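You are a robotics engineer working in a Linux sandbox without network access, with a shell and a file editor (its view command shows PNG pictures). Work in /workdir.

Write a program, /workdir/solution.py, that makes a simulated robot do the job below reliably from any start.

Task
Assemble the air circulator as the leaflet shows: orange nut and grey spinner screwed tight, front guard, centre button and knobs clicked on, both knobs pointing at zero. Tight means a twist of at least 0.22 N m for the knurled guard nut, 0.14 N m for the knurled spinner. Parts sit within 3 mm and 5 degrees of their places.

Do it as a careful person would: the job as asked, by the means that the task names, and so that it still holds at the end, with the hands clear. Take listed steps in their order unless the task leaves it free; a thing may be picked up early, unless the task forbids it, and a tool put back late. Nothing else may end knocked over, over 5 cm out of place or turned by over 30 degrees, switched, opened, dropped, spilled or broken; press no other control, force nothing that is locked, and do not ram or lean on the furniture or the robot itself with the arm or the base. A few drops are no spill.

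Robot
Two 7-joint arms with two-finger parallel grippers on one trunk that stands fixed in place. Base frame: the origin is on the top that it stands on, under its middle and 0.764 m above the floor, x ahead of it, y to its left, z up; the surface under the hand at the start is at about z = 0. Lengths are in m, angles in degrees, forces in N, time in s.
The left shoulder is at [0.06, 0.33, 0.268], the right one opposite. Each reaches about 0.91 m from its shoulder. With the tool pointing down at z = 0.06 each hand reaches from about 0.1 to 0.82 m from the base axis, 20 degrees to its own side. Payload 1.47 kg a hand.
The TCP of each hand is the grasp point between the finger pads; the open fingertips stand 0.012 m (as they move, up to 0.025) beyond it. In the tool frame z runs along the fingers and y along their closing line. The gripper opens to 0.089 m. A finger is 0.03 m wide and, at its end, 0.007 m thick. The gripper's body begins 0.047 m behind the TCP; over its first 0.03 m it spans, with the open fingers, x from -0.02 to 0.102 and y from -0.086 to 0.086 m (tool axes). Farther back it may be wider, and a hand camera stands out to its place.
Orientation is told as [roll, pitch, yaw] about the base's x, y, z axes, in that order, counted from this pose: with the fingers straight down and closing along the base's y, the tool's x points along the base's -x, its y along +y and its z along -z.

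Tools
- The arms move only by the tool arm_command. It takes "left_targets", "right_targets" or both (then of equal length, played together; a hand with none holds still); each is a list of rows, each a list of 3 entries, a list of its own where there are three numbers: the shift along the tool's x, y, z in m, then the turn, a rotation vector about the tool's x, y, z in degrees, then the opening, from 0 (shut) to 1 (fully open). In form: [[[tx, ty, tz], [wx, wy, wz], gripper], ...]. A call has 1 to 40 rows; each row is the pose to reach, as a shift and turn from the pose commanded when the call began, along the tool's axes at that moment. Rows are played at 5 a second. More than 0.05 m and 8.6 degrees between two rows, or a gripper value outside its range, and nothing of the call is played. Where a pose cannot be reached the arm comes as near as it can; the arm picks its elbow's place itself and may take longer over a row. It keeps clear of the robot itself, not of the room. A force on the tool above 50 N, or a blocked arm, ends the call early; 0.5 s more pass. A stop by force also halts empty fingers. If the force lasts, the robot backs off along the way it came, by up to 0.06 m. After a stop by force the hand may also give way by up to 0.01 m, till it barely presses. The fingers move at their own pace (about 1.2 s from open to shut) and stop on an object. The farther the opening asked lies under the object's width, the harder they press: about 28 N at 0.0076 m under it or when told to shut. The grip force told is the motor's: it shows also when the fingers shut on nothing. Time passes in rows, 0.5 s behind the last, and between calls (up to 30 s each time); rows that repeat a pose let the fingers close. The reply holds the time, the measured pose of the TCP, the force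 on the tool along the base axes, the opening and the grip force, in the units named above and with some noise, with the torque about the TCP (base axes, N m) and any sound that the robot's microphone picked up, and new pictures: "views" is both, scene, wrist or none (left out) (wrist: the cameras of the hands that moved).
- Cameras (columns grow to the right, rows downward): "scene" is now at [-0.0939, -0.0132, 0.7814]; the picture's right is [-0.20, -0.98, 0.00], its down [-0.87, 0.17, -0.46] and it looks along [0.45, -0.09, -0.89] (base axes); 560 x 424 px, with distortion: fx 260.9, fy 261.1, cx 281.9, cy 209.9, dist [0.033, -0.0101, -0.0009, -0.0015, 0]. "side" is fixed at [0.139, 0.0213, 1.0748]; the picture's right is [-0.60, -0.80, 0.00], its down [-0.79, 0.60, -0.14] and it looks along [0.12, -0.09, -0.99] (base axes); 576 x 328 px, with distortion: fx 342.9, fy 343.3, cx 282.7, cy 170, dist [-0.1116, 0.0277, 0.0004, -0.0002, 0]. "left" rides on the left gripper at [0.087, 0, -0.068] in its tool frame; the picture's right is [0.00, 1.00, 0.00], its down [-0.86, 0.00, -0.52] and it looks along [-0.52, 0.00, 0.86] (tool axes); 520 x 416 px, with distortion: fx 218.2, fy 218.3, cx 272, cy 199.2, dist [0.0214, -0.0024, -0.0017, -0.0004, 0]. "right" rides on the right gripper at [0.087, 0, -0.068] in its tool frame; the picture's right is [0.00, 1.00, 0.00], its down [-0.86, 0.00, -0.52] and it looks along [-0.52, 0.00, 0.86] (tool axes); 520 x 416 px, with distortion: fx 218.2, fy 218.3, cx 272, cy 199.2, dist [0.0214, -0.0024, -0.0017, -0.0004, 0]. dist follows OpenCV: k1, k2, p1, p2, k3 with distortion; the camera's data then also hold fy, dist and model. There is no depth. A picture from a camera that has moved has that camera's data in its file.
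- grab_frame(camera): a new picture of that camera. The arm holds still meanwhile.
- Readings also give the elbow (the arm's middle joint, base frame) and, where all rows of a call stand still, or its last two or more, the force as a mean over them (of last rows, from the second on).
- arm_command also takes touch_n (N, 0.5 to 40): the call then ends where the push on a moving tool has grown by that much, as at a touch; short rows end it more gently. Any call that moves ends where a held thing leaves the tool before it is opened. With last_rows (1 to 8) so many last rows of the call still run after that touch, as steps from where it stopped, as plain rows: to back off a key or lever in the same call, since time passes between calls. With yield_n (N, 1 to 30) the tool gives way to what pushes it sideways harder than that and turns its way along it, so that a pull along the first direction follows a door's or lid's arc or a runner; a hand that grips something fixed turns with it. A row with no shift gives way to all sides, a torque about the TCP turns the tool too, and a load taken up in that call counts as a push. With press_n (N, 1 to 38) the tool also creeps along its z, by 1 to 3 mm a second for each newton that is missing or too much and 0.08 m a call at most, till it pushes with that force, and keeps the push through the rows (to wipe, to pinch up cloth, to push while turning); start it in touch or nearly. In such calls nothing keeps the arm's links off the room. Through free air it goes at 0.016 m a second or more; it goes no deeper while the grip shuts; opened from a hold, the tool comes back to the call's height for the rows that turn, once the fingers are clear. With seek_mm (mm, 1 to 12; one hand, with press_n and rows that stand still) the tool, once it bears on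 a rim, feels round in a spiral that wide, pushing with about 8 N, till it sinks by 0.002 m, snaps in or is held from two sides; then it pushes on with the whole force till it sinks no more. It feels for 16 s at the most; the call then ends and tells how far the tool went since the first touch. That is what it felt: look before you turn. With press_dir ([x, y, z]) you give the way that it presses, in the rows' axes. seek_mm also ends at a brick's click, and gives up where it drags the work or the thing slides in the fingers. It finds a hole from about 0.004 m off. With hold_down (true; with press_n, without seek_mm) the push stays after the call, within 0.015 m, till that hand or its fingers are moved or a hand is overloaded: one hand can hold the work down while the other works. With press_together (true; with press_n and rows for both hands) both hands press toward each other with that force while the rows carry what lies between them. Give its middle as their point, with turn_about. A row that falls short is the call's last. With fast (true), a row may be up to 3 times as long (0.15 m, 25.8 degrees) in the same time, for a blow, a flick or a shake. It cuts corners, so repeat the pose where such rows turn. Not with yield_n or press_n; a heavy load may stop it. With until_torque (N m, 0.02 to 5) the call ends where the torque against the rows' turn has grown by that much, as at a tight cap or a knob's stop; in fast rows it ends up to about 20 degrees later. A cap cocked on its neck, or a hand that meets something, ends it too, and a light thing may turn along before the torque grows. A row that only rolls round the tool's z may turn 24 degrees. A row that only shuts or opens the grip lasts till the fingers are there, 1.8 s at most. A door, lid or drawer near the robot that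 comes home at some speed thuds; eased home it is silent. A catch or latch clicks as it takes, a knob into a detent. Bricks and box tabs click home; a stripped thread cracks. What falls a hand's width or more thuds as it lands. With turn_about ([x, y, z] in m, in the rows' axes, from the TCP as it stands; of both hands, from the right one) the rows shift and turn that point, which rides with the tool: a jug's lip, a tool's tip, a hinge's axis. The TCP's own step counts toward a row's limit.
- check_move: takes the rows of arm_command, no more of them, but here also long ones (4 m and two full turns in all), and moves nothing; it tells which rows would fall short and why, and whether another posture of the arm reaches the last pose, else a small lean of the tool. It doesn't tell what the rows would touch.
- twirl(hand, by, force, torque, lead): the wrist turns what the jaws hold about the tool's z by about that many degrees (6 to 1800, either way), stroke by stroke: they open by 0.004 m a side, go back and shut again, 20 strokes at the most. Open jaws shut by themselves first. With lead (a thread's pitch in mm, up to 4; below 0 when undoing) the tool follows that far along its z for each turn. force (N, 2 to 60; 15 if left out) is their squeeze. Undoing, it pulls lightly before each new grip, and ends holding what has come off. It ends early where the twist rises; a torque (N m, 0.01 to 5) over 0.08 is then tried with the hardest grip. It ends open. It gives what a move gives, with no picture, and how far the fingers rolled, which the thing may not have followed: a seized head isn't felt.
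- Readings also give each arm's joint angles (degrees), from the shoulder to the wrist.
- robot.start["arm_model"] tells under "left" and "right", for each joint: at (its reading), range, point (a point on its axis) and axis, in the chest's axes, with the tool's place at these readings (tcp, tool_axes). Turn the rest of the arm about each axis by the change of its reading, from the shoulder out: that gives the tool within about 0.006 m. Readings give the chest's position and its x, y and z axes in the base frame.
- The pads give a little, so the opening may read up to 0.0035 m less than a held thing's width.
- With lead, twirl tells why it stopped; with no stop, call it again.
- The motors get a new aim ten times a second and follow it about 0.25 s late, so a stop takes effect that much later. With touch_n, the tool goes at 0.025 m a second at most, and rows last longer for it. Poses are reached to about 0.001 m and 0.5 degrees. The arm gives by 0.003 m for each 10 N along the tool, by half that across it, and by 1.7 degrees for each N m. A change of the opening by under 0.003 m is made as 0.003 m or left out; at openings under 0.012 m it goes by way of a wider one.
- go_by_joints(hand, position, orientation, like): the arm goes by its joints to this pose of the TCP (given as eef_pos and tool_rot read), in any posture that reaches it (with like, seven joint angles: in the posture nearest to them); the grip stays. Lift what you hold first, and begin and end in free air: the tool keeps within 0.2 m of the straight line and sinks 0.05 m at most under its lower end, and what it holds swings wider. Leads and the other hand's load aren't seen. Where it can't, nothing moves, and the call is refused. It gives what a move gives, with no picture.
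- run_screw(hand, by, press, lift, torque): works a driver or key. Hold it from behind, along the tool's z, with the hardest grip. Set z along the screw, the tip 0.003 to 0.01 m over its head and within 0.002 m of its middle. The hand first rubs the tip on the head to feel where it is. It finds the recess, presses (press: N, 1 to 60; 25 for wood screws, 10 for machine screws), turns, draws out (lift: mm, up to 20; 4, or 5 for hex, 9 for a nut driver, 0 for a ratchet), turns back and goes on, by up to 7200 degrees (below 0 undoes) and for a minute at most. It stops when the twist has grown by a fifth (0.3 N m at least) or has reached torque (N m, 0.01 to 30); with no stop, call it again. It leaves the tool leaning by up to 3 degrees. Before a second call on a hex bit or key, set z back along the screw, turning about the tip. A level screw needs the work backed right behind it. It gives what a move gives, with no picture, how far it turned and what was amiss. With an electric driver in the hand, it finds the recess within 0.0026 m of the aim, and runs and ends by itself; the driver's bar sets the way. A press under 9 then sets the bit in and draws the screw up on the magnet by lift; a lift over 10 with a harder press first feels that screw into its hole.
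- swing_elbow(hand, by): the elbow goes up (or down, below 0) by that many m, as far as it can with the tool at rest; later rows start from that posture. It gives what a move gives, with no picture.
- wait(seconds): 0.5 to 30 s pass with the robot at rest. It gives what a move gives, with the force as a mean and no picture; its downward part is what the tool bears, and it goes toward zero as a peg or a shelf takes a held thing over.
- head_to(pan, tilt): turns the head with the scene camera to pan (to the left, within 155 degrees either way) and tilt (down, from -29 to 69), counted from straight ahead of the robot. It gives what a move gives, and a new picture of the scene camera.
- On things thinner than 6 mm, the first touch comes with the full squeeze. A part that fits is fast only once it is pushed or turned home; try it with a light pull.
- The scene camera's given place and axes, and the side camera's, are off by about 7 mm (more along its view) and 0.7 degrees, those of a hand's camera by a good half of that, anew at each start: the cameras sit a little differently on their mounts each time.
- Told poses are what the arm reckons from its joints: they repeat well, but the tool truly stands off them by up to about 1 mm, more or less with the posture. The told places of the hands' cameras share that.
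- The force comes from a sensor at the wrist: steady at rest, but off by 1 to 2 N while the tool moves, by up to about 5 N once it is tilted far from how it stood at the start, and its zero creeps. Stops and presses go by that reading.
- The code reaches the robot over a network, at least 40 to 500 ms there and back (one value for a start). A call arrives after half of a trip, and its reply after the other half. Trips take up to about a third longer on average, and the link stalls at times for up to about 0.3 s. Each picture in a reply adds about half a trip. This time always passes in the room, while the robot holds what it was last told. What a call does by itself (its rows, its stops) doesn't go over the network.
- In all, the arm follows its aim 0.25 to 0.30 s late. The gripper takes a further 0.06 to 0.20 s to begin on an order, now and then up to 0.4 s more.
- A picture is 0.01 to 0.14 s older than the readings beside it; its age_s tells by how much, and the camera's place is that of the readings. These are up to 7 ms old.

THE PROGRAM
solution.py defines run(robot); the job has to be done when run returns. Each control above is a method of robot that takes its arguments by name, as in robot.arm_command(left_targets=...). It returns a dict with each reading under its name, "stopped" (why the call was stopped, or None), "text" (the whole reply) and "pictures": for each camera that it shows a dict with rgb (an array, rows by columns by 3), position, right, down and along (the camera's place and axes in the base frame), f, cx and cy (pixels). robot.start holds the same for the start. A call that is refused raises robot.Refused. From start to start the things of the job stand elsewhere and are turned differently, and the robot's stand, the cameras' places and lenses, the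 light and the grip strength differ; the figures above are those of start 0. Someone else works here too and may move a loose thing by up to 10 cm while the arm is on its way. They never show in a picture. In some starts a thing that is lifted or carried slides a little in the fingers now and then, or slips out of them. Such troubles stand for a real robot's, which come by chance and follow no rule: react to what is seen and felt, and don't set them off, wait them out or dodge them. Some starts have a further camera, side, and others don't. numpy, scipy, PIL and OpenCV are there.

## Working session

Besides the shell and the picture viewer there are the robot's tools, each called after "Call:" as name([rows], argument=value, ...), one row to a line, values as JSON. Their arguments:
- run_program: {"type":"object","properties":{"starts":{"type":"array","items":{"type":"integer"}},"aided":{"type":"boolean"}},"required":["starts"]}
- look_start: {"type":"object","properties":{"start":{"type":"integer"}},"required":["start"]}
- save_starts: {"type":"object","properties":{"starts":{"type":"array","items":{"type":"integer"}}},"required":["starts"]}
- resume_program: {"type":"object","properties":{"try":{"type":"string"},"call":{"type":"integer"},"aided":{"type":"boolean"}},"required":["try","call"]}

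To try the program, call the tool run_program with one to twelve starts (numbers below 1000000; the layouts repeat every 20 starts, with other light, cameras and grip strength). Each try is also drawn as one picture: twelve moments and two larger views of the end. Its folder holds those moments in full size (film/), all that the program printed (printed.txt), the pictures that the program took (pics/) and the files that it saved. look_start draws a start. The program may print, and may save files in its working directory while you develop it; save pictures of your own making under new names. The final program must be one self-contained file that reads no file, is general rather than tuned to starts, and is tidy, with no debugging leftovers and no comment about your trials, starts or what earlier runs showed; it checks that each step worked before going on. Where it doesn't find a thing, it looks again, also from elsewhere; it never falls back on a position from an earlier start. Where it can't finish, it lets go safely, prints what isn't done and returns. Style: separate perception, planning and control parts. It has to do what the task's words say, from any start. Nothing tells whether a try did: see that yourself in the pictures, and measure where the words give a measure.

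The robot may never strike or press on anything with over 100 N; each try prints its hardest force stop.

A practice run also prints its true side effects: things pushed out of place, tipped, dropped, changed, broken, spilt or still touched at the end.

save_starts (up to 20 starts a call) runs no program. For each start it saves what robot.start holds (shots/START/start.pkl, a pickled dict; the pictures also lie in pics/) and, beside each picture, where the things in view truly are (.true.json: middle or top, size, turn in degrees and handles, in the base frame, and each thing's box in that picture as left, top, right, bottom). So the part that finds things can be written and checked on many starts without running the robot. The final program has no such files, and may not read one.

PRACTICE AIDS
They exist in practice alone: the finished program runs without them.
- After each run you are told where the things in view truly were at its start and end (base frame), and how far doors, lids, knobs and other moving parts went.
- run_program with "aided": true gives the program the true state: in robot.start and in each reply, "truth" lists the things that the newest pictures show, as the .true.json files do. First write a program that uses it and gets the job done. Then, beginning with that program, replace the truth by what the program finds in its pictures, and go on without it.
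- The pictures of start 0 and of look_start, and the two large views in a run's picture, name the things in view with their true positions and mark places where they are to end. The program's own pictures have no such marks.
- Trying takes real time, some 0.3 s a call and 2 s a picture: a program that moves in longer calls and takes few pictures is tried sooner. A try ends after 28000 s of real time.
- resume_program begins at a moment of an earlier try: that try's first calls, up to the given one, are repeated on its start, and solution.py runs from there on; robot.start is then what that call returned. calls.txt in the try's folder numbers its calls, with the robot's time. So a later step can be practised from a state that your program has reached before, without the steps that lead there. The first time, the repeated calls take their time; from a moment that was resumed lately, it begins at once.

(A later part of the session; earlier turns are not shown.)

```bash
cd /workdir; cat src/30_view.py src/31_search.py src/32_fit.py src/34_stray.py
```

```text
# ---------------------------------------------------------------------------------------------
# Perception
# ---------------------------------------------------------------------------------------------

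def ramp(values, low, high):
    return np.clip((values - low) / (high - low), 0.0, 1.0)


class View:
    """A picture with its camera; colours are taken relative to the wood of the kit's board."""

    def __init__(self, picture, mount=np.zeros(6), wood=None):
        self.picture = picture
        self.rgb = picture["rgb"].astype(np.float32) + 1.0
        self.told_axes = Rotation.from_matrix(
            np.array([picture["right"], picture["down"], picture["along"]]).T).as_matrix()
        self.remount(mount)
        self.wood = self.wood_colour(wood)
        self.clear = np.ones(self.rgb.shape[:2], np.float32)
        self.maps = {}

    def remount(self, mount):
        """Corrects the told place of the camera by a shift and a turn along its own axes."""
        self.origin = np.array(self.picture["position"]) + self.told_axes @ mount[:3]
        self.axes = self.told_axes @ Rotation.from_rotvec(mount[3:]).as_matrix()

    def wood_colour(self, known):
        pixels = cv2.blur(self.rgb, (3, 3))[::3, ::3].reshape(-1, 3)
        tint = np.log(pixels[:, [0, 2]] / pixels[:, [1]])
        woody = (np.abs(tint - (0.22, -0.45)) < (0.2, 0.22)).all(1) & (pixels[:, 1] > 40)
        if woody.mean() < 0.02:
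            return np.array([130.0, 105.0, 70.0], np.float32) if known is None else known
        for _ in range(2):
            woody = (np.abs(tint - np.median(tint[woody], 0)) < 0.07).all(1) & (pixels[:, 1] > 40)
        return np.median(pixels[woody], 0)

    def hide(self, points):
        """Marks what lies behind the convex body with these corners as unseen."""
        corners = cv2.convexHull(self.project(points).round().astype(np.int32))
        cv2.fillConvexPoly(self.clear, corners, 0.0)
        cv2.polylines(self.clear, [corners], True, 0.0, 7)

    def project(self, points):
        local = (points - self.origin) @ self.axes
        depth = np.maximum(local[..., 2], 1e-3)
        x, y = np.clip(local[..., 0] / depth, -2, 2), np.clip(local[..., 1] / depth, -2, 2)
        k1, k2, p1, p2, k3 = self.picture["dist"]
        r2 = x * x + y * y
        scale = 1 + r2 * (k1 + r2 * (k2 + r2 * k3))
        column = x * scale + 2 * p1 * x * y + p2 * (r2 + 2 * x * x)
        row = y * scale + p1 * (r2 + 2 * y * y) + 2 * p2 * x * y
        return np.stack([self.picture["f"] * column + self.picture["cx"],
                         self.picture["fy"] * row + self.picture["cy"]], -1)

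    def pixel_size(self, point):
        return float((point - self.origin) @ self.axes[:, 2]) / self.picture["f"]

    def map(self, name):
        """A colour class (0 to 1), or a contrast that is linear in the colours."""
        if not self.maps:
            red, green, blue = np.moveaxis(cv2.GaussianBlur(self.rgb, (0, 0), 0.6) / self.wood, 2, 0)
            u, v, light = np.log(red / green) + 0.22, np.log(blue / green) - 0.33, np.log(green)
            grey = ramp(np.hypot(u, v), 0.24, 0.14)
            self.maps = {
                "wood": ramp(np.hypot(u - 0.22, v + 0.33), 0.24, 0.14),
                "teal": ramp(u, -0.15, -0.3) * ramp(v, 0.3, 0.18),
                "blue": ramp(v, 0.12, 0.25) * ramp(u, 0.1, 0.0),
                "orange": ramp(u + 0.3 * v, 0.2, 0.3) * ramp(v, -0.03, -0.12),
                "white": grey * ramp(light, -0.05, 0.2),
                "dark": grey * ramp(light, 0.15, -0.1),
                "tones": np.log(np.dstack([red, green, blue]) + 0.15),
                "red": red, "light": green, "pale": blue, "cool": blue - red, "warm": 1.5 * red - green,
            }
        return self.maps[name]

    def sample(self, image, pixels):
        if image.ndim == 3:
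            return cv2.remap(image, pixels.astype(np.float32), None, cv2.INTER_LINEAR, borderValue=0.0)
        return ndimage.map_coordinates(image, [pixels[..., 1], pixels[..., 0]], order=1)


@dataclass(frozen=True)
class Place:
    """Where a thing is: the middle of its foot, its bearing, and the turn that tips it from upright."""
    position: np.ndarray
    yaw: float = 0.0
    tip: Rotation = Rotation.identity()
    quality: float = 0.0    # how well it was seen, 0 to 1

    @cached_property
    def axes(self):
        return self.tip.as_matrix() @ about_z(self.yaw)

    @property
    def tilt(self):
        return float(np.degrees(np.arccos(np.clip(self.axes[2, 2], -1.0, 1.0))))

    def tilt_toward(self, heading):
        return bearing([self.axes[2, 2], self.axes[:, 2] @ unit(heading)])

    def to_base(self, points):
        return self.position + points @ self.axes.T

    def to_local(self, points):
        return (points - self.position) @ self.axes


@dataclass(frozen=True)
class Area:
    """A level rectangle."""
    place: Place
    half: np.ndarray

    def grown(self, margin):
        return replace(self, half=self.half + margin)

    def grid(self, cell):
        x, y = (np.arange(-half, half + cell / 2, cell) for half in self.half)
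        return self.place.to_base(np.stack(np.meshgrid(x, y, [0.0], indexing="ij"), -1)[:, :, 0])

    def inset(self, points):
        """How far inside the border the points lie."""
        return np.min(self.half - np.abs(self.place.to_local(points)[..., :2]), -1)


def around(point, half):
    return Area(Place(np.asarray(point, float)), np.array([half, half]))


def find_board(views):
    """The kit's board, as the largest patch of its wood on the table; its x points away from the robot."""
    cell = 0.004
    grid = Area(Place(np.array([0.42, 0.0, BOARD_TOP])), np.array([0.40, 0.85])).grid(cell)
    wood = np.max([view.sample(view.map("wood") * view.clear, view.project(grid)) for view in views], 0)
    patches, count = ndimage.label(ndimage.binary_opening(wood > 0.5, iterations=2))
    if count == 0:
        return None
    largest = patches == np.argmax(np.bincount(patches[patches > 0]))
    middle, size, yaw = cv2.minAreaRect(grid[largest][:, :2].astype(np.float32))
    if size[0] > size[1]:
        size, yaw = size[::-1], yaw + 90.0
    if min(size) < 0.2:
        return None
    return Area(Place(at_height(middle, BOARD_TOP), wrap(2 * yaw) / 2), np.array(size) / 2)


def ring_kernel(radii, cell):
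    ticks = np.arange(-int(radii[1] / cell) - 1, int(radii[1] / cell) + 2) * cell
    radius = np.hypot(*np.meshgrid(ticks, ticks))
    ring = ramp(radii[1] - radius, -cell / 2, cell / 2) * ramp(radius - radii[0], -cell, 0.0)
    return (ring / ring.sum()).astype(np.float32)


def likeness(view, bands, grid, cell):
    """How well the colours round each point of the grid match a part standing there (0 to 1)."""
    score = np.ones(grid.shape[:2])
    for band in bands:
        pixels, ring = view.project(grid + band.z * UP), ring_kernel(band.radii, cell)
        seen, colour = (cv2.filter2D(view.sample(image, pixels), -1, ring, borderType=cv2.BORDER_CONSTANT)
                        for image in (view.clear, view.map(band.colour) * view.clear))
        score *= ramp(colour / np.maximum(seen, 0.1), *band.shares) * ramp(seen, 0.3, 0.7)
    return score ** (1.0 / len(bands))


def search(views, part, area, count=1, least=0.5):
    """The best places, at most count, for this part in an area."""
    cell = 0.002
    grid = area.grown(max(band.radii[1] for band in part.bands)).grid(cell)
    score = np.max([likeness(view, part.bands, grid, cell) for view in views], 0) * (area.inset(grid) >= 0)
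    places = []
    while len(places) < count and score.max() >= least:
        peak = np.unravel_index(score.argmax(), score.shape)
        near = np.linalg.norm(grid - grid[peak], axis=2) < 1.8 * part.radius
        top = near & (score > 0.97 * score[peak])
        places.append(Place(grid[top].mean(0), quality=float(score[peak])))
        score[near] = 0.0
    return places


def stand_bearing(views, position):
    """The stand's yaw: the one that lays its foot on teal."""
    deck = np.array([(x, y, STAND_DECK) for x in np.linspace(STAND_BACK + 0.008, -0.05, 8)
                     for y in np.linspace(0.008 - STAND_SIDE, STAND_SIDE - 0.008, 10)])
    yaws = np.arange(-180.0, 180.0, 1.5)
    points = np.array([Place(position, yaw).to_base(deck) for yaw in yaws])
    score = sum(view.sample(view.map("teal"), view.project(points)).mean(1) for view in views)
    return float(yaws[ndimage.gaussian_filter1d(score, 3.0, mode="wrap").argmax()])


def pointer_bearing(view, position):
    """The bearing of the dark line on a knob's top, or None where none shows."""
    top = position + KNOB.height * UP
    face = around(top, 0.012).grid(0.0002)
    light = view.sample(view.map("light"), view.project(face))
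    radius = np.linalg.norm(face - top, axis=2)
    darkness = (1.0 - light / np.median(light[radius < 0.009])) * (radius < 0.0112)
    inner = darkness * (radius < 0.008)
    if inner.max() < 0.2:
        return None
    blobs, _ = ndimage.label(darkness > 0.45 * inner.max())
    line = blobs == blobs.flat[inner.argmax()]
    points, weights = (face[line] - top)[:, :2], darkness[line] - 0.4 * inner.max()
    outward = bearing(np.average(points, 0, weights))
    along = bearing(np.linalg.eigh(np.cov(points.T, aweights=weights))[1][:, 1])
    return outward + wrap(2 * (along - outward)) / 2


def contour(view, outline, place, count=60):
    """Points of the thing that lie on this outline in the picture, and their outward normals."""
    pixels = view.project(place.to_base(outline.points))
    hull = cv2.convexHull(pixels.astype(np.float32), returnPoints=False)[:, 0]
    loop = np.append(hull, hull[0])
    run = np.append(0.0, np.cumsum(np.linalg.norm(np.diff(pixels[loop], axis=0), axis=1)))
    count = int(np.clip(run[-1] / 2.5, 12, 2 * count))
    stops = np.linspace(0.0, run[-1], count, endpoint=False)
    points = np.stack([np.interp(stops, run, axis) for axis in outline.points[loop].T], 1)
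    pixels = view.project(place.to_base(points))
    along = np.roll(pixels, -1, 0) - np.roll(pixels, 1, 0)
    normals = along[:, ::-1] * (1, -1) / np.maximum(np.linalg.norm(along, axis=1, keepdims=True), 1e-9)
    return points, pixels, normals * np.sign(np.sum(normals * (pixels - pixels.mean(0))))


def trace(view, outline, place, reach):
    """Finds the edge near each point of an outline: the points, pixels, normals and the count looked at."""
    points, pixels, normals = contour(view, outline, place)
    offsets = np.arange(-reach - 2.0, reach + 2.01, 0.25)
    lines = pixels[:, None] + offsets[:, None] * normals[:, None]
    seen = view.sample(view.clear, lines).min(1) > 0.99
    if outline.cover is not None:
        cover = cv2.convexHull(view.project(place.to_base(outline.cover)).astype(np.float32))
        seen &= [cv2.pointPolygonTest(cover, pixel.tolist(), True) < -3.0 for pixel in pixels]
    profiles = outline.sense * view.sample(view.map(outline.channel), lines)
    fall = -4.0 * ndimage.gaussian_filter1d(profiles, 2.0, axis=1, order=1, mode="nearest")
    peaks = (fall > np.roll(fall, 1, 1)) & (fall >= np.roll(fall, -1, 1)) & (np.abs(offsets) <= reach)
    merit = np.where(peaks, fall, 0.0) * (1.0 - 0.5 * (offsets / reach) ** 2).clip(0.0)
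    best = merit.argmax(1).clip(1, len(offsets) - 2)
    before, peak, after = (fall[np.arange(len(best)), best + k] for k in (-1, 0, 1))
    shift = offsets[best] + 0.125 * (before - after) / np.minimum(before - 2 * peak + after, -1e-9)
    found = seen & (merit.max(1) > 0.0) & (peak > outline.contrast)
    return points[found], (pixels + shift[:, None] * normals)[found], normals[found], int(seen.sum())


def misses(view, place, edges):
    points, pixels, normals, _ = edges
    return np.sum(normals * (view.project(place.to_base(points)) - pixels), 1)


def pull_in(view, outlines, place, radius):
    """Shifts a place, by up to radius, to where the outlines lie best on edges of the picture."""
    step = max(view.pixel_size(place.position), radius / 70)
    ticks = np.arange(-radius, radius + step / 2, step)
    shifts = np.stack(np.meshgrid(ticks, ticks, [0.0]), -1).reshape(-1, 3)
    score = np.zeros(len(shifts))
    for outline in outlines:
        points, _, normals = contour(view, outline, place, 24)
        pixels = view.project(place.to_base(points) + shifts[:, None])
        image = view.map(outline.channel)
        fall = outline.sense * (view.sample(image, pixels - 1.2 * normals) - view.sample(image, pixels + 1.2 * normals))
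        score += np.mean(np.tanh(fall / (6 * outline.contrast)) * view.sample(view.clear, pixels), 1)
    return replace(place, position=place.position + shifts[score.argmax()])


def fit(views, outlines, place, height=1e-5, yaw=1e-3, mount=None):
    """Refines a place to the edges in these views; height and yaw say how far these may be off.

    With a mount, the camera's place on the hand is refined too, and that array is changed.
    """
    free = np.hstack([0.02, 0.02, height, yaw, [] if mount is None else [0.004] * 3 + [0.007] * 3])
    state = np.zeros(len(free))

    def apply(state):
        if mount is not None:
            mount[:] = state[4:] * free[4:]
            for view in views:
                view.remount(mount)
        return Place(place.position + state[:3] * free[:3], place.yaw + state[3] * free[3])

    def errors(state):
        moved = apply(state)
        return np.concatenate([misses(view, moved, edges) for view, edges in traced] + [0.5 * state])

    if mount is not None:
        state[4:] = mount / free[4:]
    for reach in (3.0, 2.0, 1.5) if mount is None else (9.0, 6.0, 3.0, 2.0, 1.5):
        moved = apply(state)
        traced = [(view, trace(view, outline, moved, reach)) for view in views for outline in outlines]
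        state = least_squares(errors, state, loss="cauchy", f_scale=0.3 * reach, max_nfev=12).x
    tolerance = max(0.8, 0.0006 / views[0].pixel_size(place.position))
    hits = np.sum(np.abs(errors(state)[:-len(state)]) < tolerance)
    looked = sum(edges[3] for _, edges in traced)
    return replace(apply(state), quality=float(hits / max(looked, 20)))


def recognise(view, part, area, count=1, height=1e-5):
    """Places in an area where both the colours and the outlines of this part show."""
    found = []
    for guess in search([view], part, area, count + 2, least=0.65):
        if part is STAND:
            guess = replace(guess, yaw=stand_bearing([view], guess.position))
        place = fit([view], part.outlines, pull_in(view, part.outlines, guess, 0.008),
                    height=height, yaw=3.0 if part is STAND else 1e-3)
        if place.quality > 0.5:
            found.append(replace(place, quality=place.quality * guess.quality))
    return sorted(found, key=lambda place: -place.quality)[:count]


def blob_map(view, looks, grid, cell):
    """How much it looks, at each point of a level grid, like a blob of the part's colour that stands out."""
    pixels, (inner, outer) = view.project(grid), looks.radii
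    colour, seen, tones = (view.sample(image, pixels) for image in (
        view.map(looks.edges[0].colour), view.clear, view.map("tones")))
    disc, ring = ring_kernel((0.0, inner), cell), ring_kernel((outer, outer + 0.007), cell)
    contrast = np.linalg.norm(cv2.filter2D(tones, -1, disc) - cv2.filter2D(tones, -1, ring), axis=2)
    alone = 1.0 - 0.6 * cv2.filter2D(colour, -1, ring)
    return cv2.filter2D(colour * seen, -1, disc) * alone * np.tanh(contrast / 0.3)


def blobs(views, part, area, count):
    """The points over an area, at any height, round which most views show a blob like this part."""
    cell = max(0.003, part.looks.radii[0] / 8)
    grid = np.array([area.grid(cell) + z * UP for z in np.arange(0.0, 0.21, 0.007)])
    best = np.array([np.sort([blob_map(view, part.looks, layer, cell) for view in views], 0)[-3:] for layer in grid])
    score = best.mean(1) * (best[:, -2] > 0.2)
    points = []
    while len(points) < count and score.max() > 0.0:
        peak = np.unravel_index(score.argmax(), score.shape)
        near = np.linalg.norm((grid - grid[peak]) * (1.0, 1.0, 0.4), axis=3) < part.looks.radii[1]
        points.append(grid[near & (score > 0.95 * score[peak])].mean(0))
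        score[near] = 0.0
    return points


def silhouettes(view, profile, feet, axes, count):
    """For each place of a body of rings, its outline in the picture as a polygon."""
    ray = feet.mean(0) - view.origin
    across = np.cross(view.axes[:, 1], ray)
    angles = np.linspace(0.0, 2 * np.pi, count, endpoint=False)[:, None]
    normals = normalised(np.cos(angles) * across + np.sin(angles) * np.cross(normalised(ray), across))
    along = (axes @ normals.T)[..., None]
    radii, heights = np.array(profile).T
    ring = (along * heights + np.sqrt(1.0 - along ** 2) * radii).argmax(2)[..., None]
    spokes = normalised(normals - along * axes[:, None])
    return view.project(feet[:, None] + heights[ring] * axes[:, None] + radii[ring] * spokes)


def edge_match(view, part, feet, axes, blur):
    """For each place, the lengths of the part's edges that show within some pixels, and that should show."""
    layers = np.dstack([view.map("tones"), view.clear])
    matched, expected = np.zeros((2, len(feet)))
    for edge in part.looks.edges:
        corners = silhouettes(view, edge.profile, feet, axes, int(12 + 500 * edge.profile[0][0]))
        sides = np.roll(corners, -1, 1) - corners
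        step = (-blur if edge.hole else blur) * normalised(sides)[..., ::-1] * (1, -1)
        inside, outside = (view.sample(layers, corners + sides / 2 + way) for way in (-step, step))
        colour = view.sample(view.map(edge.colour), corners + sides / 2 - step)
        contrast = np.tanh(np.linalg.norm((inside - outside)[..., :3], axis=2) / 0.3)
        facing = edge.face * np.sum(normalised(view.origin - feet) * axes, 1) > 0.15 * abs(edge.face) - 0.01
        weight = facing * max(1.0, 0.012 / edge.profile[0][0])
        length = np.linalg.norm(sides, axis=2) * inside[..., 3] * outside[..., 3] * weight[:, None]
        matched += np.sum(length * contrast * (0.2 + 0.8 * colour), 1)
        expected += length.sum(1)
    return np.array([matched, expected]) * view.pixel_size(feet.mean(0))


def examine(views, part, point):
    """The place of a part that lies near this point in any attitude, by a random search that closes in."""
    random = np.random.default_rng(0)
    middles, axes = np.tile(point, (200, 1)), normalised(random.normal(size=(200, 3)))
    for spread in np.geomspace(1.0, 0.05, 12):
        middles, axes = (np.vstack([best] + [best + random.normal(0.0, size * spread, best.shape) for _ in range(19)])
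                         for best, size in ((middles, 0.005), (axes, 0.3)))
        axes = normalised(axes)
        feet = middles - part.looks.middle * axes
        matched, expected = sum(edge_match(view, part, feet, axes, 1.0 + 3.0 * spread) for view in views)
        ranks = np.argsort(0.3 * expected - matched)
        kinds = np.unique(np.round(2.0 * axes[ranks]), axis=0, return_index=True)[1]
        best = ranks[np.union1d(np.arange(30), np.sort(kinds)[:30])]
        middles, axes = middles[best], axes[best]
    return Place(feet[best[0]], 0.0, Rotation.align_vectors(axes[:1], [UP])[0],
                 float(matched[best[0]] / max(expected[best[0]], 8 * part.radius)))
```

```bash
cd /workdir; cat src/40_kinematics.py src/42_scene.py src/44_planner.py
```

```text
# ---------------------------------------------------------------------------------------------
# Planning
# ---------------------------------------------------------------------------------------------

class Arm:
    """One arm's kinematics, in the posture with the elbow above the line to the tool."""

    FREE = [0, 1, 3, 4, 5, 6]
    MARGIN = np.array([10.0, 6.0, 10.0, 6.0, 25.0, 10.0, 25.0])

    def __init__(self, start, side):
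        model = start["arm_model"][side]
        chest, origin = np.array(start["chest axes"]).T, np.array(start["chest position"])
        self.side = side
        self.reading = np.array(model["at"])
        self.limits = np.array(model["range"])
        self.limits[5, 0] = 10.0    # so that the wrist never straightens
        self.points = np.array(model["point"]) @ chest.T + origin
        self.hinges = np.array(model["axis"]) @ chest.T
        self.hinges /= np.linalg.norm(self.hinges, axis=1, keepdims=True)
        self.tcp = chest @ model["tcp"] + origin
        self.tool = chest @ np.array(model["tool_axes"]).T
        self.base = at_height(self.points[0], 0.0)

    def azimuth(self, point):
        return bearing(point - self.base)

    def radius(self, point):
        return level_distance(point, self.base)

    def roll(self, pose):
        """The tool's heading, counted from the direction in which the arm reaches out."""
        return wrap(pose.heading - self.azimuth(pose.position))

    def path(self, start, goal, step=0.03, turn=15.0):
        """Poses from start to goal on a way round the arm's base; the wrist stays within its range."""
        first, last = (np.array([self.azimuth(pose.position), self.radius(pose.position), pose.position[2],
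                                 self.roll(pose), pose.lean]) for pose in (start, goal))
        swing, reach, rise, roll, lean = last - first
        length = np.linalg.norm([np.radians(swing) * max(first[1], last[1]), reach, rise])
        count = int(np.ceil(max(length / step, np.hypot(swing + roll, lean) / turn, 1.0)))
        return [Pose(self.base + radius * unit(azimuth) + z * UP, azimuth + roll, lean)
                for azimuth, radius, z, roll, lean in np.linspace(first, last, count + 1)[1:]]

    def parking(self):
        azimuth = 80.0 * np.sign(self.base[1])
        return Pose(self.base + 0.36 * unit(azimuth) + 0.42 * UP, azimuth)

    def forward(self, joints):
        count = len(joints)
        turn, shift = np.tile(np.eye(3), (count, 1, 1)), np.zeros((count, 3))
        points, hinges = [], []
        for index, (point, hinge) in enumerate(zip(self.points, self.hinges)):
            points.append(turn @ point + shift)
            hinges.append(turn @ hinge)
            angles = np.radians(joints[:, index] - self.reading[index])
            step = Rotation.from_rotvec(angles[:, None] * hinge).as_matrix()
            shift = shift + np.einsum("nij,nj->ni", turn, point - step @ point)
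            turn = turn @ step
        return turn @ self.tcp + shift, turn @ self.tool, np.stack(points, 1), np.stack(hinges, 1)

    def solve(self, poses):
        """Joint angles for each pose, and whether they reach it well inside the joints' ranges."""
        positions = np.array([pose.position for pose in poses])
        axes = np.array([pose.axes for pose in poses])
        joints = np.tile([0.0, 0.0, 0.0, 110.0, 0.0, 70.0, 0.0], (len(poses), 1))
        joints[:, 0] = [np.sign(self.hinges[0, 2]) * self.azimuth(p) for p in positions]
        wrist_sense = np.sign(self.forward(joints[:1])[3][0, 6, 2])
        joints[:, 6] = [wrist_sense * self.roll(pose) for pose in poses]
        for _ in range(25):
            tcp, tool, points, hinges = self.forward(joints)
            turn = Rotation.from_matrix(axes @ tool.transpose(0, 2, 1)).as_rotvec()
            error = np.hstack([positions - tcp, 0.3 * turn])
            rates = np.concatenate([np.cross(hinges, tcp[:, None] - points), 0.3 * hinges], 2)
            rates = rates[:, self.FREE]
            normal = rates @ rates.transpose(0, 2, 1) + 1e-4 * np.eye(6)
            step = np.degrees(np.linalg.solve(normal, rates @ error[:, :, None]))[:, :, 0]
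            joints[:, self.FREE] += step / np.maximum(1.0, np.abs(step).max(1, keepdims=True) / 20.0)
        inside = (joints > self.limits[:, 0] + self.MARGIN) & (joints < self.limits[:, 1] - self.MARGIN)
        return joints, inside.all(1) & (np.linalg.norm(error, axis=1) < 5e-4)


@dataclass(frozen=True)
class Solid:
    """An upright obstacle: a rectangle widened by a radius, between two heights; it may be a tube."""
    area: Area
    radius: float
    bottom: float
    top: float
    bore: float = -1.0

    def level_gap(self, points):
        outside = np.maximum(np.abs(self.area.place.to_local(points)[..., :2]) - self.area.half, 0.0)
        return np.sqrt(outside[..., 0] ** 2 + outside[..., 1] ** 2) - self.radius

    def distance(self, points):
        gap = self.level_gap(points)
        level = np.maximum(np.maximum(gap, self.bore - self.radius - gap), 0.0)
        upright = np.maximum(np.maximum(points[..., 2] - self.top, self.bottom - points[..., 2]), 0.0)
        return np.sqrt(level ** 2 + upright ** 2)

    def shrunk(self, by):
        return Solid(self.area, self.radius - by, self.bottom + by, self.top - by, self.bore + by)


def cylinders(part, place):
    foot = place.position
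    if place.tilt > 5.0:
        hull, middle = place.to_base(part.hull()), place.to_base(part.height / 2 * UP)
        return [Solid(around(middle, 0.0), np.linalg.norm((hull - middle)[:, :2], axis=1).max(), -1.0, hull[:, 2].max())]
    return [Solid(around(foot, 0.0), radius, foot[2] + bottom, foot[2] + top, *bore)
            for radius, bottom, top, *bore in part.body]


def block(place, xs, ys, top):
    middle = Place(place.to_base(np.array([np.mean(xs), np.mean(ys), 0.0])), place.yaw)
    return Solid(Area(middle, np.abs([xs[1] - xs[0], ys[1] - ys[0]]) / 2), 0.0, -1.0, place.position[2] + top)


@dataclass(eq=False)
class Item:
    """One piece of the kit: where it goes in the stand's frame, and where it lies until then."""
    part: Part
    socket: np.ndarray
    place: Place = None
    lost: bool = False      # it has to be looked for, from that place on
    astray: bool = False    # it lies so that it cannot be mounted from there
    turns: float = 0.0      # how far it is screwed on
    mounted: bool = False

    @property
    def middle(self):
        return self.place.to_base(self.part.looks.middle * UP)


class Scene:
    """What is known of the workplace."""

    def __init__(self):
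        self.board = None
        self.stand = None
        self.held = None    # the item that a hand went for last
        self.items = [Item(KNOB, pin) for pin in PINS] + [
            Item(part, np.zeros(3)) for part in (REAR_GUARD, NUT, ROTOR, SPINNER, FRONT_GUARD, BUTTON)]

    def loose(self):
        return [item for item in self.items if not item.mounted]

    def item(self, part):
        return next(item for item in self.items if item.part is part)

    def target(self, item, height):
        return self.stand.to_base(item.socket + height * UP)

    def on_socket(self, item):
        """Whether an item sits on its pin or on the shaft, fast or not."""
        offset = item.place.position - self.target(item, (item.part.rests + item.part.seat) / 2)
        return np.hypot(*offset[:2]) < 0.005 and abs(offset[2]) < 0.009 and item.place.tilt < 10.0

    @property
    def deck(self):
        middle = np.array([(STAND_BACK + STAND_FRONT) / 2, 0.0, STAND_DECK])
        return Area(Place(self.stand.to_base(middle), self.stand.yaw), np.array([STAND_FRONT - middle[0], STAND_SIDE]))

    def ground(self, point):
        """The height of the surface under a point."""
        return max([0.0] + [area.place.position[2] for area in (self.board, self.deck) if area.inset(point) > 0.0])

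    def solids(self, without=None, ahead=False):
        """The obstacles; with ahead, also the parts that will be on the stand before this item's turn."""
        solids = cylinders(STAND, self.stand) + [
            block(self.stand, (STAND_BACK, STAND_FRONT), (-STAND_SIDE, STAND_SIDE), STAND_DECK),
            block(self.stand, (-0.022, 0.022), (-0.058, 0.058), 0.080)]
        for item in self.items:
            if item is without:
                ahead = False
                continue
            if item.mounted or ahead:
                solids += cylinders(item.part, Place(self.target(item, item.part.seat)))
            if not item.mounted and item.place is not None:
                solids += cylinders(item.part, item.place)
        return solids + self.surroundings()

    def surroundings(self):
        """Room left for what stands round the board: the leaflet behind it, tools at its ends."""
        place, (depth, length) = self.board.place, self.board.half
        behind = [block(place, (depth + gap, 1.0), (-1.5, 1.5), top)
                  for gap, top in ((0.01, 0.07), (0.05, 0.16), (0.10, 0.27))]
        beside = [block(place, (-depth, 1.0), (side * (length + gap), side * 1.5), top)
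                  for gap, top in ((0.02, 0.07), (0.15, 0.24)) for side in (-1, 1)]
        return behind + beside

    def stand_outlines(self):
        """The edges that show of the stand and of what is on it, in the stand's frame."""
        plate_edge, boss_edge = STAND.outlines
        cover = STAND.hull()
        outlines = [replace(plate_edge, cover=cover[cover[:, 2] > STAND_DECK]), boss_edge]
        for item in self.items:
            if item.mounted:
                part = item.part
                if part is REAR_GUARD:
                    outlines = [boss_edge]
                elif part is not KNOB:
                    outlines = [edge for edge in outlines if edge.points[:, 0].max() > part.radius]
                outlines += [edge.shifted(item.socket + part.seat * UP) for edge in part.outlines if not edge.hole]
        return outlines

    @property
    def guarded(self):
        """Whether the rear guard is on, which hides the stand's foot."""
        return self.item(REAR_GUARD).mounted


@dataclass(frozen=True)
class Grip:
    """How a part sits in the hand as it is put down; foot runs from the TCP to the point under it, x along the heading."""
    part: Part
    lean: float
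    foot: np.ndarray
    turn: float = 0.0     # the part's yaw, counted from the heading
    tilt: float = 0.0     # its tilt toward the heading: upright, on its side or upside down
    swing: float = 0.0    # by how much more it and the hand are tilted as it is picked up

    @classmethod
    def nominal(cls, part, lean, side=0.0, along=None, tilt=0.0):
        """The grip with the part's axis crossing the fingertips at this distance from their middle."""
        along, slope = 0.005 * np.sign(lean) if along is None else along, np.sin(np.radians(lean))
        fingers = Pose(np.zeros(3), 0.0, lean).axes @ [along, 0.0, fingertip(part.width)]
        height = part.tips + 0.015 * abs(slope) - along * slope
        return cls(part, lean, fingers + [0.0, side * part.rim_grip, -height], tilt=tilt)

    @classmethod
    def quarter_turn(cls, part, lean, tilt):
        """The grip that turns a small part toward upright, as deep as the fingertips clear the ground before and after."""
        def depth(lean):
            return fingertip(part.width) * np.cos(np.radians(lean)) + 0.015 * abs(np.sin(np.radians(lean))) + 0.002

        swing = -90.0 * np.sign(lean)
        along = np.sign(swing) * (depth(lean + swing) - part.half_height(tilt + swing))
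        return cls(part, lean, np.array([along, 0.0, -depth(lean)]), tilt=tilt, swing=swing)

    def taken(self, pose, place):
        """The grip that comes about on an upright part with the hand in this pose; the jaws centre it between them."""
        along, _, height = about_z(-pose.heading) @ (place.position - pose.position)
        return replace(self, lean=pose.lean, foot=np.array([along, self.foot[1], height]),
                       turn=wrap(place.yaw - pose.heading))

    def pose(self, foot, heading):
        return Pose(foot - about_z(heading) @ self.foot, heading, self.lean)

    def pose_on(self, place, heading):
        """The pose that takes the part where and as it lies."""
        part, swing = self.part, wrap(place.tilt_toward(heading) - self.tilt)
        if part.small:
            point, from_foot = part.height / 2 * UP, part.half_height(self.tilt) * UP
        else:
            point = from_foot = np.array([0.0, -self.foot[1], part.tips])
        held = place.position + place.tip.apply(about_z(heading) @ point)
        return Pose(held - tipping(swing, heading).apply(about_z(heading) @ (self.foot + from_foot)),
                    heading, self.lean + swing)

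    def misfit(self, place, heading):
        """What speaks against taking the part at this heading: the jaws would have to twist it."""
        sideways = np.degrees(np.arcsin(np.clip(abs(place.axes[:, 2] @ unit(heading + 90.0)), 0.0, 1.0)))
        beyond = wrap(place.tilt_toward(heading) - self.tilt - self.swing)
        fits = sideways < (35.0 if self.part.small else 15.0) and abs(beyond) < (25.0 if self.swing else 60.0)
        return (sideways / 15.0) ** 2 if fits else np.inf

    def place(self, pose):
        return Place(pose.position + about_z(pose.heading) @ self.foot, pose.heading + self.turn)

    def points(self):
        """The part's hull, in the tool frame."""
        hull = tipping(self.tilt, 0.0).apply(self.part.hull() - self.part.height / 2 * UP)
        return (hull + self.part.half_height(self.tilt) * UP + self.foot) @ Pose(np.zeros(3), 0.0, self.lean).axes


@dataclass(frozen=True)
class Plan:
    arm: Arm
    grip: Grip
    opening: float
    pick_heading: float
    put_heading: float
    cost: float


def hand_points(opening, grip=None):
    points = [block_points(faces, 0.016) for faces in finger_blocks(opening) + BODY_BLOCKS[1:]]
    return np.vstack(points + ([] if grip is None else [grip.points()]))


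def clearance(poses, points, solids, shifts=np.zeros((1, 1, 3)), enough=0.025):
    """For each pose, and over these shifts of it, the least distance from tool points to solids."""
    cloud = np.array([pose.position + points @ pose.axes.T for pose in poses])[:, None] + shifts[:, :, None]
    cloud = cloud.reshape(len(poses), -1, 3)
    room = np.full(len(poses), enough)
    middle = cloud.mean((0, 1))
    spread = np.linalg.norm((cloud - middle)[..., :2], axis=2).max()
    heights = cloud[..., 2].min(0)
    for solid in solids:
        if solid.level_gap(middle) < spread + enough:
            room = np.minimum(room, solid.distance(cloud[:, heights < solid.top + enough]).min(1, initial=enough))
    return room


class Planner:
    """Chooses the hand, the grip and the headings with which a part is taken and put."""

    HEADINGS = np.arange(0.0, 360.0, 10.0)
    LEANS = (0.0, 7.0, -7.0, 13.0, -13.0, 19.0, -19.0, 26.0, -26.0)
    STEEP_LEANS = (33.0, -35.0, -45.0, -57.0)    # as far as the camera and the body clear the ground

    def __init__(self, arms, scene):
        self.arms, self.scene = arms, scene

    def reachable(self, arm, poses):
        other = next(other for other in self.arms if other is not arm)
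        cameras = [pose.position + 0.1 * pose.axes[:, 0] for pose in poses]
        apart = [other.radius(pose.position) > 0.25 and other.radius(camera) > 0.19 and arm.radius(camera) > 0.14
                 for pose, camera in zip(poses, cameras)]
        return arm.solve(poses)[1] & apart

    def costs(self, arm, poses, opening, solids, along_tool):
        """What speaks against each pose and the way to it; infinite where it cannot be used."""
        ways = np.array([-pose.axes[:, 2] if along_tool else UP for pose in poses])
        above = [pose.shifted(0.10 * way) for pose, way in zip(poses, ways)]
        usable = np.flatnonzero(self.reachable(arm, poses + above).reshape(2, -1).all(0))
        costs = np.full(len(poses), np.inf)
        if len(usable):
            points = hand_points(opening)
            lowest = min(pose.position[2] + (points @ pose.axes[2]).min() for pose in poses)
            shifts = (ways[usable, None] * np.array([[0.0], [0.025], [0.06], [0.10], [0.10]])
                      + np.outer([0.0, 0.0, 0.0, 0.0, 0.06], UP))
            room = clearance([poses[k] for k in usable], points, [solid for solid in solids if solid.top > lowest], shifts)
            roll = np.array([arm.roll(poses[k]) for k in usable])
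            stretch = max(arm.radius(poses[0].position) - 0.5, 0.0)
            cost = 3.0 * ramp(room, 0.02, 0.0) ** 2 + 0.2 * (roll / 90.0) ** 2 + 8.0 * stretch
            costs[usable] = np.where(room > 0.003, cost, np.inf)
        return costs

    def pick_costs(self, arm, grip, place, opening, solids):
        """For each heading, what speaks against picking a part up with this grip."""
        poses = [grip.pose_on(place, heading) for heading in self.HEADINGS]
        costs = np.array([grip.misfit(place, pose.heading) if -66.0 < pose.lean < 38.0 else np.inf for pose in poses])
        fitting = np.flatnonzero(np.isfinite(costs))
        if len(fitting):
            costs[fitting] += self.costs(arm, [poses[k] for k in fitting], opening, solids, True)
        return costs

    def put_costs(self, arm, grip, foot, solids, turn=0.0):
        """For each heading, turned by this much, what speaks against putting a part down with this grip."""
        return self.costs(arm, [grip.pose(foot, heading + turn) for heading in self.HEADINGS],
                          grip.part.width + 0.016, solids, False)

    @staticmethod
    def burden(lean):
        return 0.0 if lean == 0 else 0.6 + abs(lean) / 15.0

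    def mounting(self, item, place=None):
        """The plan that takes an item from its place to the stand as it will be by its turn, or None."""
        place, part, best = place or item.place, item.part, None
        solids, seat = self.scene.solids(item, ahead=True), self.scene.target(item, part.seat)
        turn = wrap(self.scene.stand.yaw - place.yaw) if part is KNOB else 0.0
        for lean, arm, side in product(self.LEANS[:1] if part.lead else self.LEANS, self.arms, part.sides):
            if best is not None and best.cost <= self.burden(lean):
                break
            grip = Grip.nominal(part, lean, side)
            picks = self.pick_costs(arm, grip, place, part.opening, solids)
            if np.isfinite(picks).any():
                puts = self.put_costs(arm, grip, seat, solids, turn)
                pick, put = [(picks + puts).argmin()] * 2 if part is KNOB else (picks.argmin(), puts.argmin())
                cost = self.burden(lean) + picks[pick] + puts[put]
                if cost < (np.inf if best is None else best.cost):
                    best = Plan(arm, grip, part.opening, self.HEADINGS[pick], self.HEADINGS[put] + turn, cost)
        return best

    def quarter_turns(self, part, tilt):
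        """The grips that turn a part from its side to upright, or from upside down to its side."""
        return [Grip.quarter_turn(part, lean, -np.sign(lean) * (tilt - 90.0)) for lean in (33.0, -57.0)]

    def grips(self, item):
        """The grips for an item as it lies, each with what speaks against it, the handiest first."""
        part = item.part
        tilt = 90.0 * round(item.place.tilt / 90.0) if part.small else 0.0
        grips = [(0.0, grip) for grip in self.quarter_turns(part, tilt)] if tilt else []
        leans = self.LEANS + self.STEEP_LEANS[:1 if part.rim_grip else None]
        for lean, side, way in product(leans, part.sides, (1.0, -1.0) if tilt == 90 else (1.0,)):
            for along in (0.005 * np.sign(lean), 0.010, -0.010):
                if along * lean >= 0.0 and (abs(lean) < 30.0 or abs(along) > 0.005):
                    grips.append((self.burden(lean) + 50.0 * abs(along) + 15.0 * bool(tilt),
                                  Grip.nominal(part, lean, side, along, way * tilt)))
        return sorted(grips, key=lambda option: option[0])

    def picks(self, item, opening, solids):
        """The better ways to pick an item up as it lies, as plans that lack the heading to put it down with."""
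        plans = []
        for (burden, grip), arm in product(self.grips(item), self.arms):
            if len(plans) > 3 and burden > plans[0].cost + 1.0 and not plans[0].grip.swing:
                break
            costs = burden + self.pick_costs(arm, grip, item.place, opening, solids)
            if np.isfinite(costs.min()):
                plans.append(Plan(arm, grip, opening, self.HEADINGS[costs.argmin()], None, costs.min()))
                plans.sort(key=lambda plan: plan.cost)
        return plans[:8]

    def turning_costs(self, part, tilt, spot, solids):
        """For each heading toward which a part is put down with this tilt, what speaks against its next quarter turn."""
        middle, costs = spot + part.half_height(tilt) * UP, np.full(len(self.HEADINGS), np.inf)
        for arm, grip in product(self.arms, self.quarter_turns(part, abs(tilt))):
            tips = [tipping(grip.tilt + grip.swing, heading) for heading in self.HEADINGS]
            poses = [grip.pose_on(Place(middle - tip.apply(part.height / 2 * UP), tip=tip), heading)
                     for heading, tip in zip(self.HEADINGS, tips)]
            picks = self.costs(arm, poses, part.opening, solids, True)
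            half_turn = len(picks) // 2 if grip.swing * tilt < 0 else 0
            costs = np.minimum(costs, picks.min() if abs(tilt) == 180 else np.roll(picks, half_turn))
        return costs

    def free_spots(self, item, near, count=5, apart=0.035):
        """Spots on the board with room for the part and the fingers, the handiest first."""
        part, scene = item.part, self.scene
        spots = scene.board.grown(-part.radius - 0.02).grid(0.01).reshape(-1, 3)
        room = np.min([solid.level_gap(spots) for solid in scene.solids(item, ahead=True)], 0) - part.radius
        from_bases = np.min([np.linalg.norm((spots - arm.base)[:, :2], axis=1) for arm in self.arms], 0)
        from_shaft = np.linalg.norm(spots - scene.stand.position, axis=1)
        cost = (np.linalg.norm(spots - at_height(near, BOARD_TOP), axis=1) + 0.4 * ramp(room, 0.04, 0.0)
                + 1.0 * ramp(from_bases, 0.25, 0.19) + 0.5 * ramp(from_shaft, 0.18, 0.12))
        chosen = []
        for index in np.argsort(cost):
            if room[index] > 0.008 and all(level_distance(spots[index], spot) > apart for spot in chosen):
                chosen.append(spots[index])
                if len(chosen) == count:
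                    break
        return chosen

    def relocation(self, item):
        """For an item that lies awkwardly: how awkwardly it would lie at a better spot, a plan and that spot; or None.

        Where the fingers have no room by the reckoning, which is on the safe side, they may feel their way.
        """
        part, solids, options = item.part, self.scene.solids(item), []
        picks = self.picks(item, part.opening, solids) or self.picks(item, part.width + 0.010, solids)
        if item.astray and not picks:
            picks = self.picks(item, part.width + 0.010, [solid.shrunk(0.007) for solid in solids])
        near = item.place.position
        for spot in self.free_spots(item, near) + self.free_spots(item, near, 10, 0.08)[1:] if picks else []:
            plans, turning = [], cache(lambda tilt: self.turning_costs(part, tilt, spot, solids))
            for pick in picks:
                if plans and pick.cost > min(plan.cost for plan in plans):
                    break
                costs = pick.cost + self.put_costs(pick.arm, pick.grip, spot, solids)
                if pick.grip.tilt:
                    costs += turning(pick.grip.tilt)
                if np.isfinite(costs.min()):
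                    plans.append(replace(pick, put_heading=self.HEADINGS[costs.argmin()], cost=costs.min()))
            if not plans:
                continue
            plan = min(plans, key=lambda plan: plan.cost)
            onward = plan if plan.grip.tilt else self.mounting(
                item, Place(spot, item.place.yaw + plan.put_heading - plan.pick_heading))
            options.append((10.0 if onward is None else onward.cost, plan, spot))
            if options[-1][0] < 1.2 or len(options) > 5 and min(option[0] for option in options) < 15.0:
                break
        return min(options, key=lambda option: option[0], default=None)

    def setting_down(self, arm, grip, item):
        """A free spot on the board for a held item, and the hand's heading there."""
        solids, options = self.scene.solids(item), []
        for spot in self.free_spots(item, item.place.position) + self.free_spots(item, arm.base + 0.3 * unit(0.0)):
            costs = self.put_costs(arm, grip, spot, solids)
            options.append((costs.min(), spot, self.HEADINGS[costs.argmin()]))
            if costs.min() < 1.0:
                break
        return min(options, key=lambda option: option[0])[1:]

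    def push(self, arm, item, heading):
        """A pose, near this heading, in which the shut fingertips bear on the middle of an item's top."""
        top, solids = self.scene.target(item, item.part.rests + item.part.click_top), self.scene.solids(item)
        for lean in self.LEANS:
            lowest_edge = np.array([0.013 * np.sign(lean), 0.0, fingertip(0.0)])
            poses = [Pose(top, heading + turn, lean) for turn in self.HEADINGS]
            poses = [pose.shifted(-pose.axes @ lowest_edge) for pose in poses]
            costs = self.costs(arm, poses, 0.0, solids, False) + np.abs(wrap(self.HEADINGS)) / 60.0
            if np.isfinite(costs.min()):
                return poses[costs.argmin()]
        return None

    def transit_height(self, poses, points, solids, lowest):
        """The lowest height of the TCP, from this one up, at which it passes through these poses clear of everything."""
        ground = BOARD_TOP + 0.015 - min((points @ pose.axes[2]).min() for pose in poses)
        for z in np.arange(max(lowest, ground), 0.42, 0.015):
            if clearance([pose.at(z) for pose in poses], points, solids).min() > 0.024:
                return z
        return 0.42

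    def low_way(self, poses, points, solids):
        """Level stretches through these poses, each as its last pose: first upward, then downward, and all low."""
        lowest = min(poses[0].position[2], poses[-1].position[2])
        needed = [self.transit_height(pair, points, solids, lowest) for pair in zip(poses, poses[1:])]
        needed[0], needed[-1] = max(needed[0], poses[0].position[2]), max(needed[-1], poses[-1].position[2])
        heights = np.minimum(np.maximum.accumulate(needed), np.maximum.accumulate(needed[::-1])[::-1])
        stretches = [[heights[0]]]
        ends = []
        for pose, z in zip(poses[1:], heights):
            if np.ptp(stretches[-1] + [z]) > 0.02:
                stretches.append([z])
            stretches[-1].append(z)
            ends[len(stretches) - 1:] = [pose.at(max(stretches[-1]))]
        return ends

    def way_out(self, pose, points, solids):
        """The first pose, going back along the tool, from which the way straight up is no tighter."""
        upward = np.outer(np.arange(0.0, 0.16, 0.02), UP)[None]
        for back in (0.0, 0.03, 0.06):
            out = pose.backed(back)
            if clearance([out], points, solids, upward)[0] > min(0.008, 0.9 * clearance([out], points, solids)[0]):
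                return out
        return pose.backed(0.10)

    def viewpoint(self, arm, point, roll):
        """A pose over this point, or as near to it as the arm gets upright."""
        azimuth = arm.azimuth(point)
        shifts = sorted(np.arange(-0.3, 0.31, 0.02), key=abs)
        poses = [Pose(point + shift * unit(azimuth), azimuth + roll) for shift in shifts]
        fine = self.reachable(arm, poses) & [0.22 < arm.radius(pose.position) < 0.58 for pose in poses]
        return poses[fine.argmax()]
```

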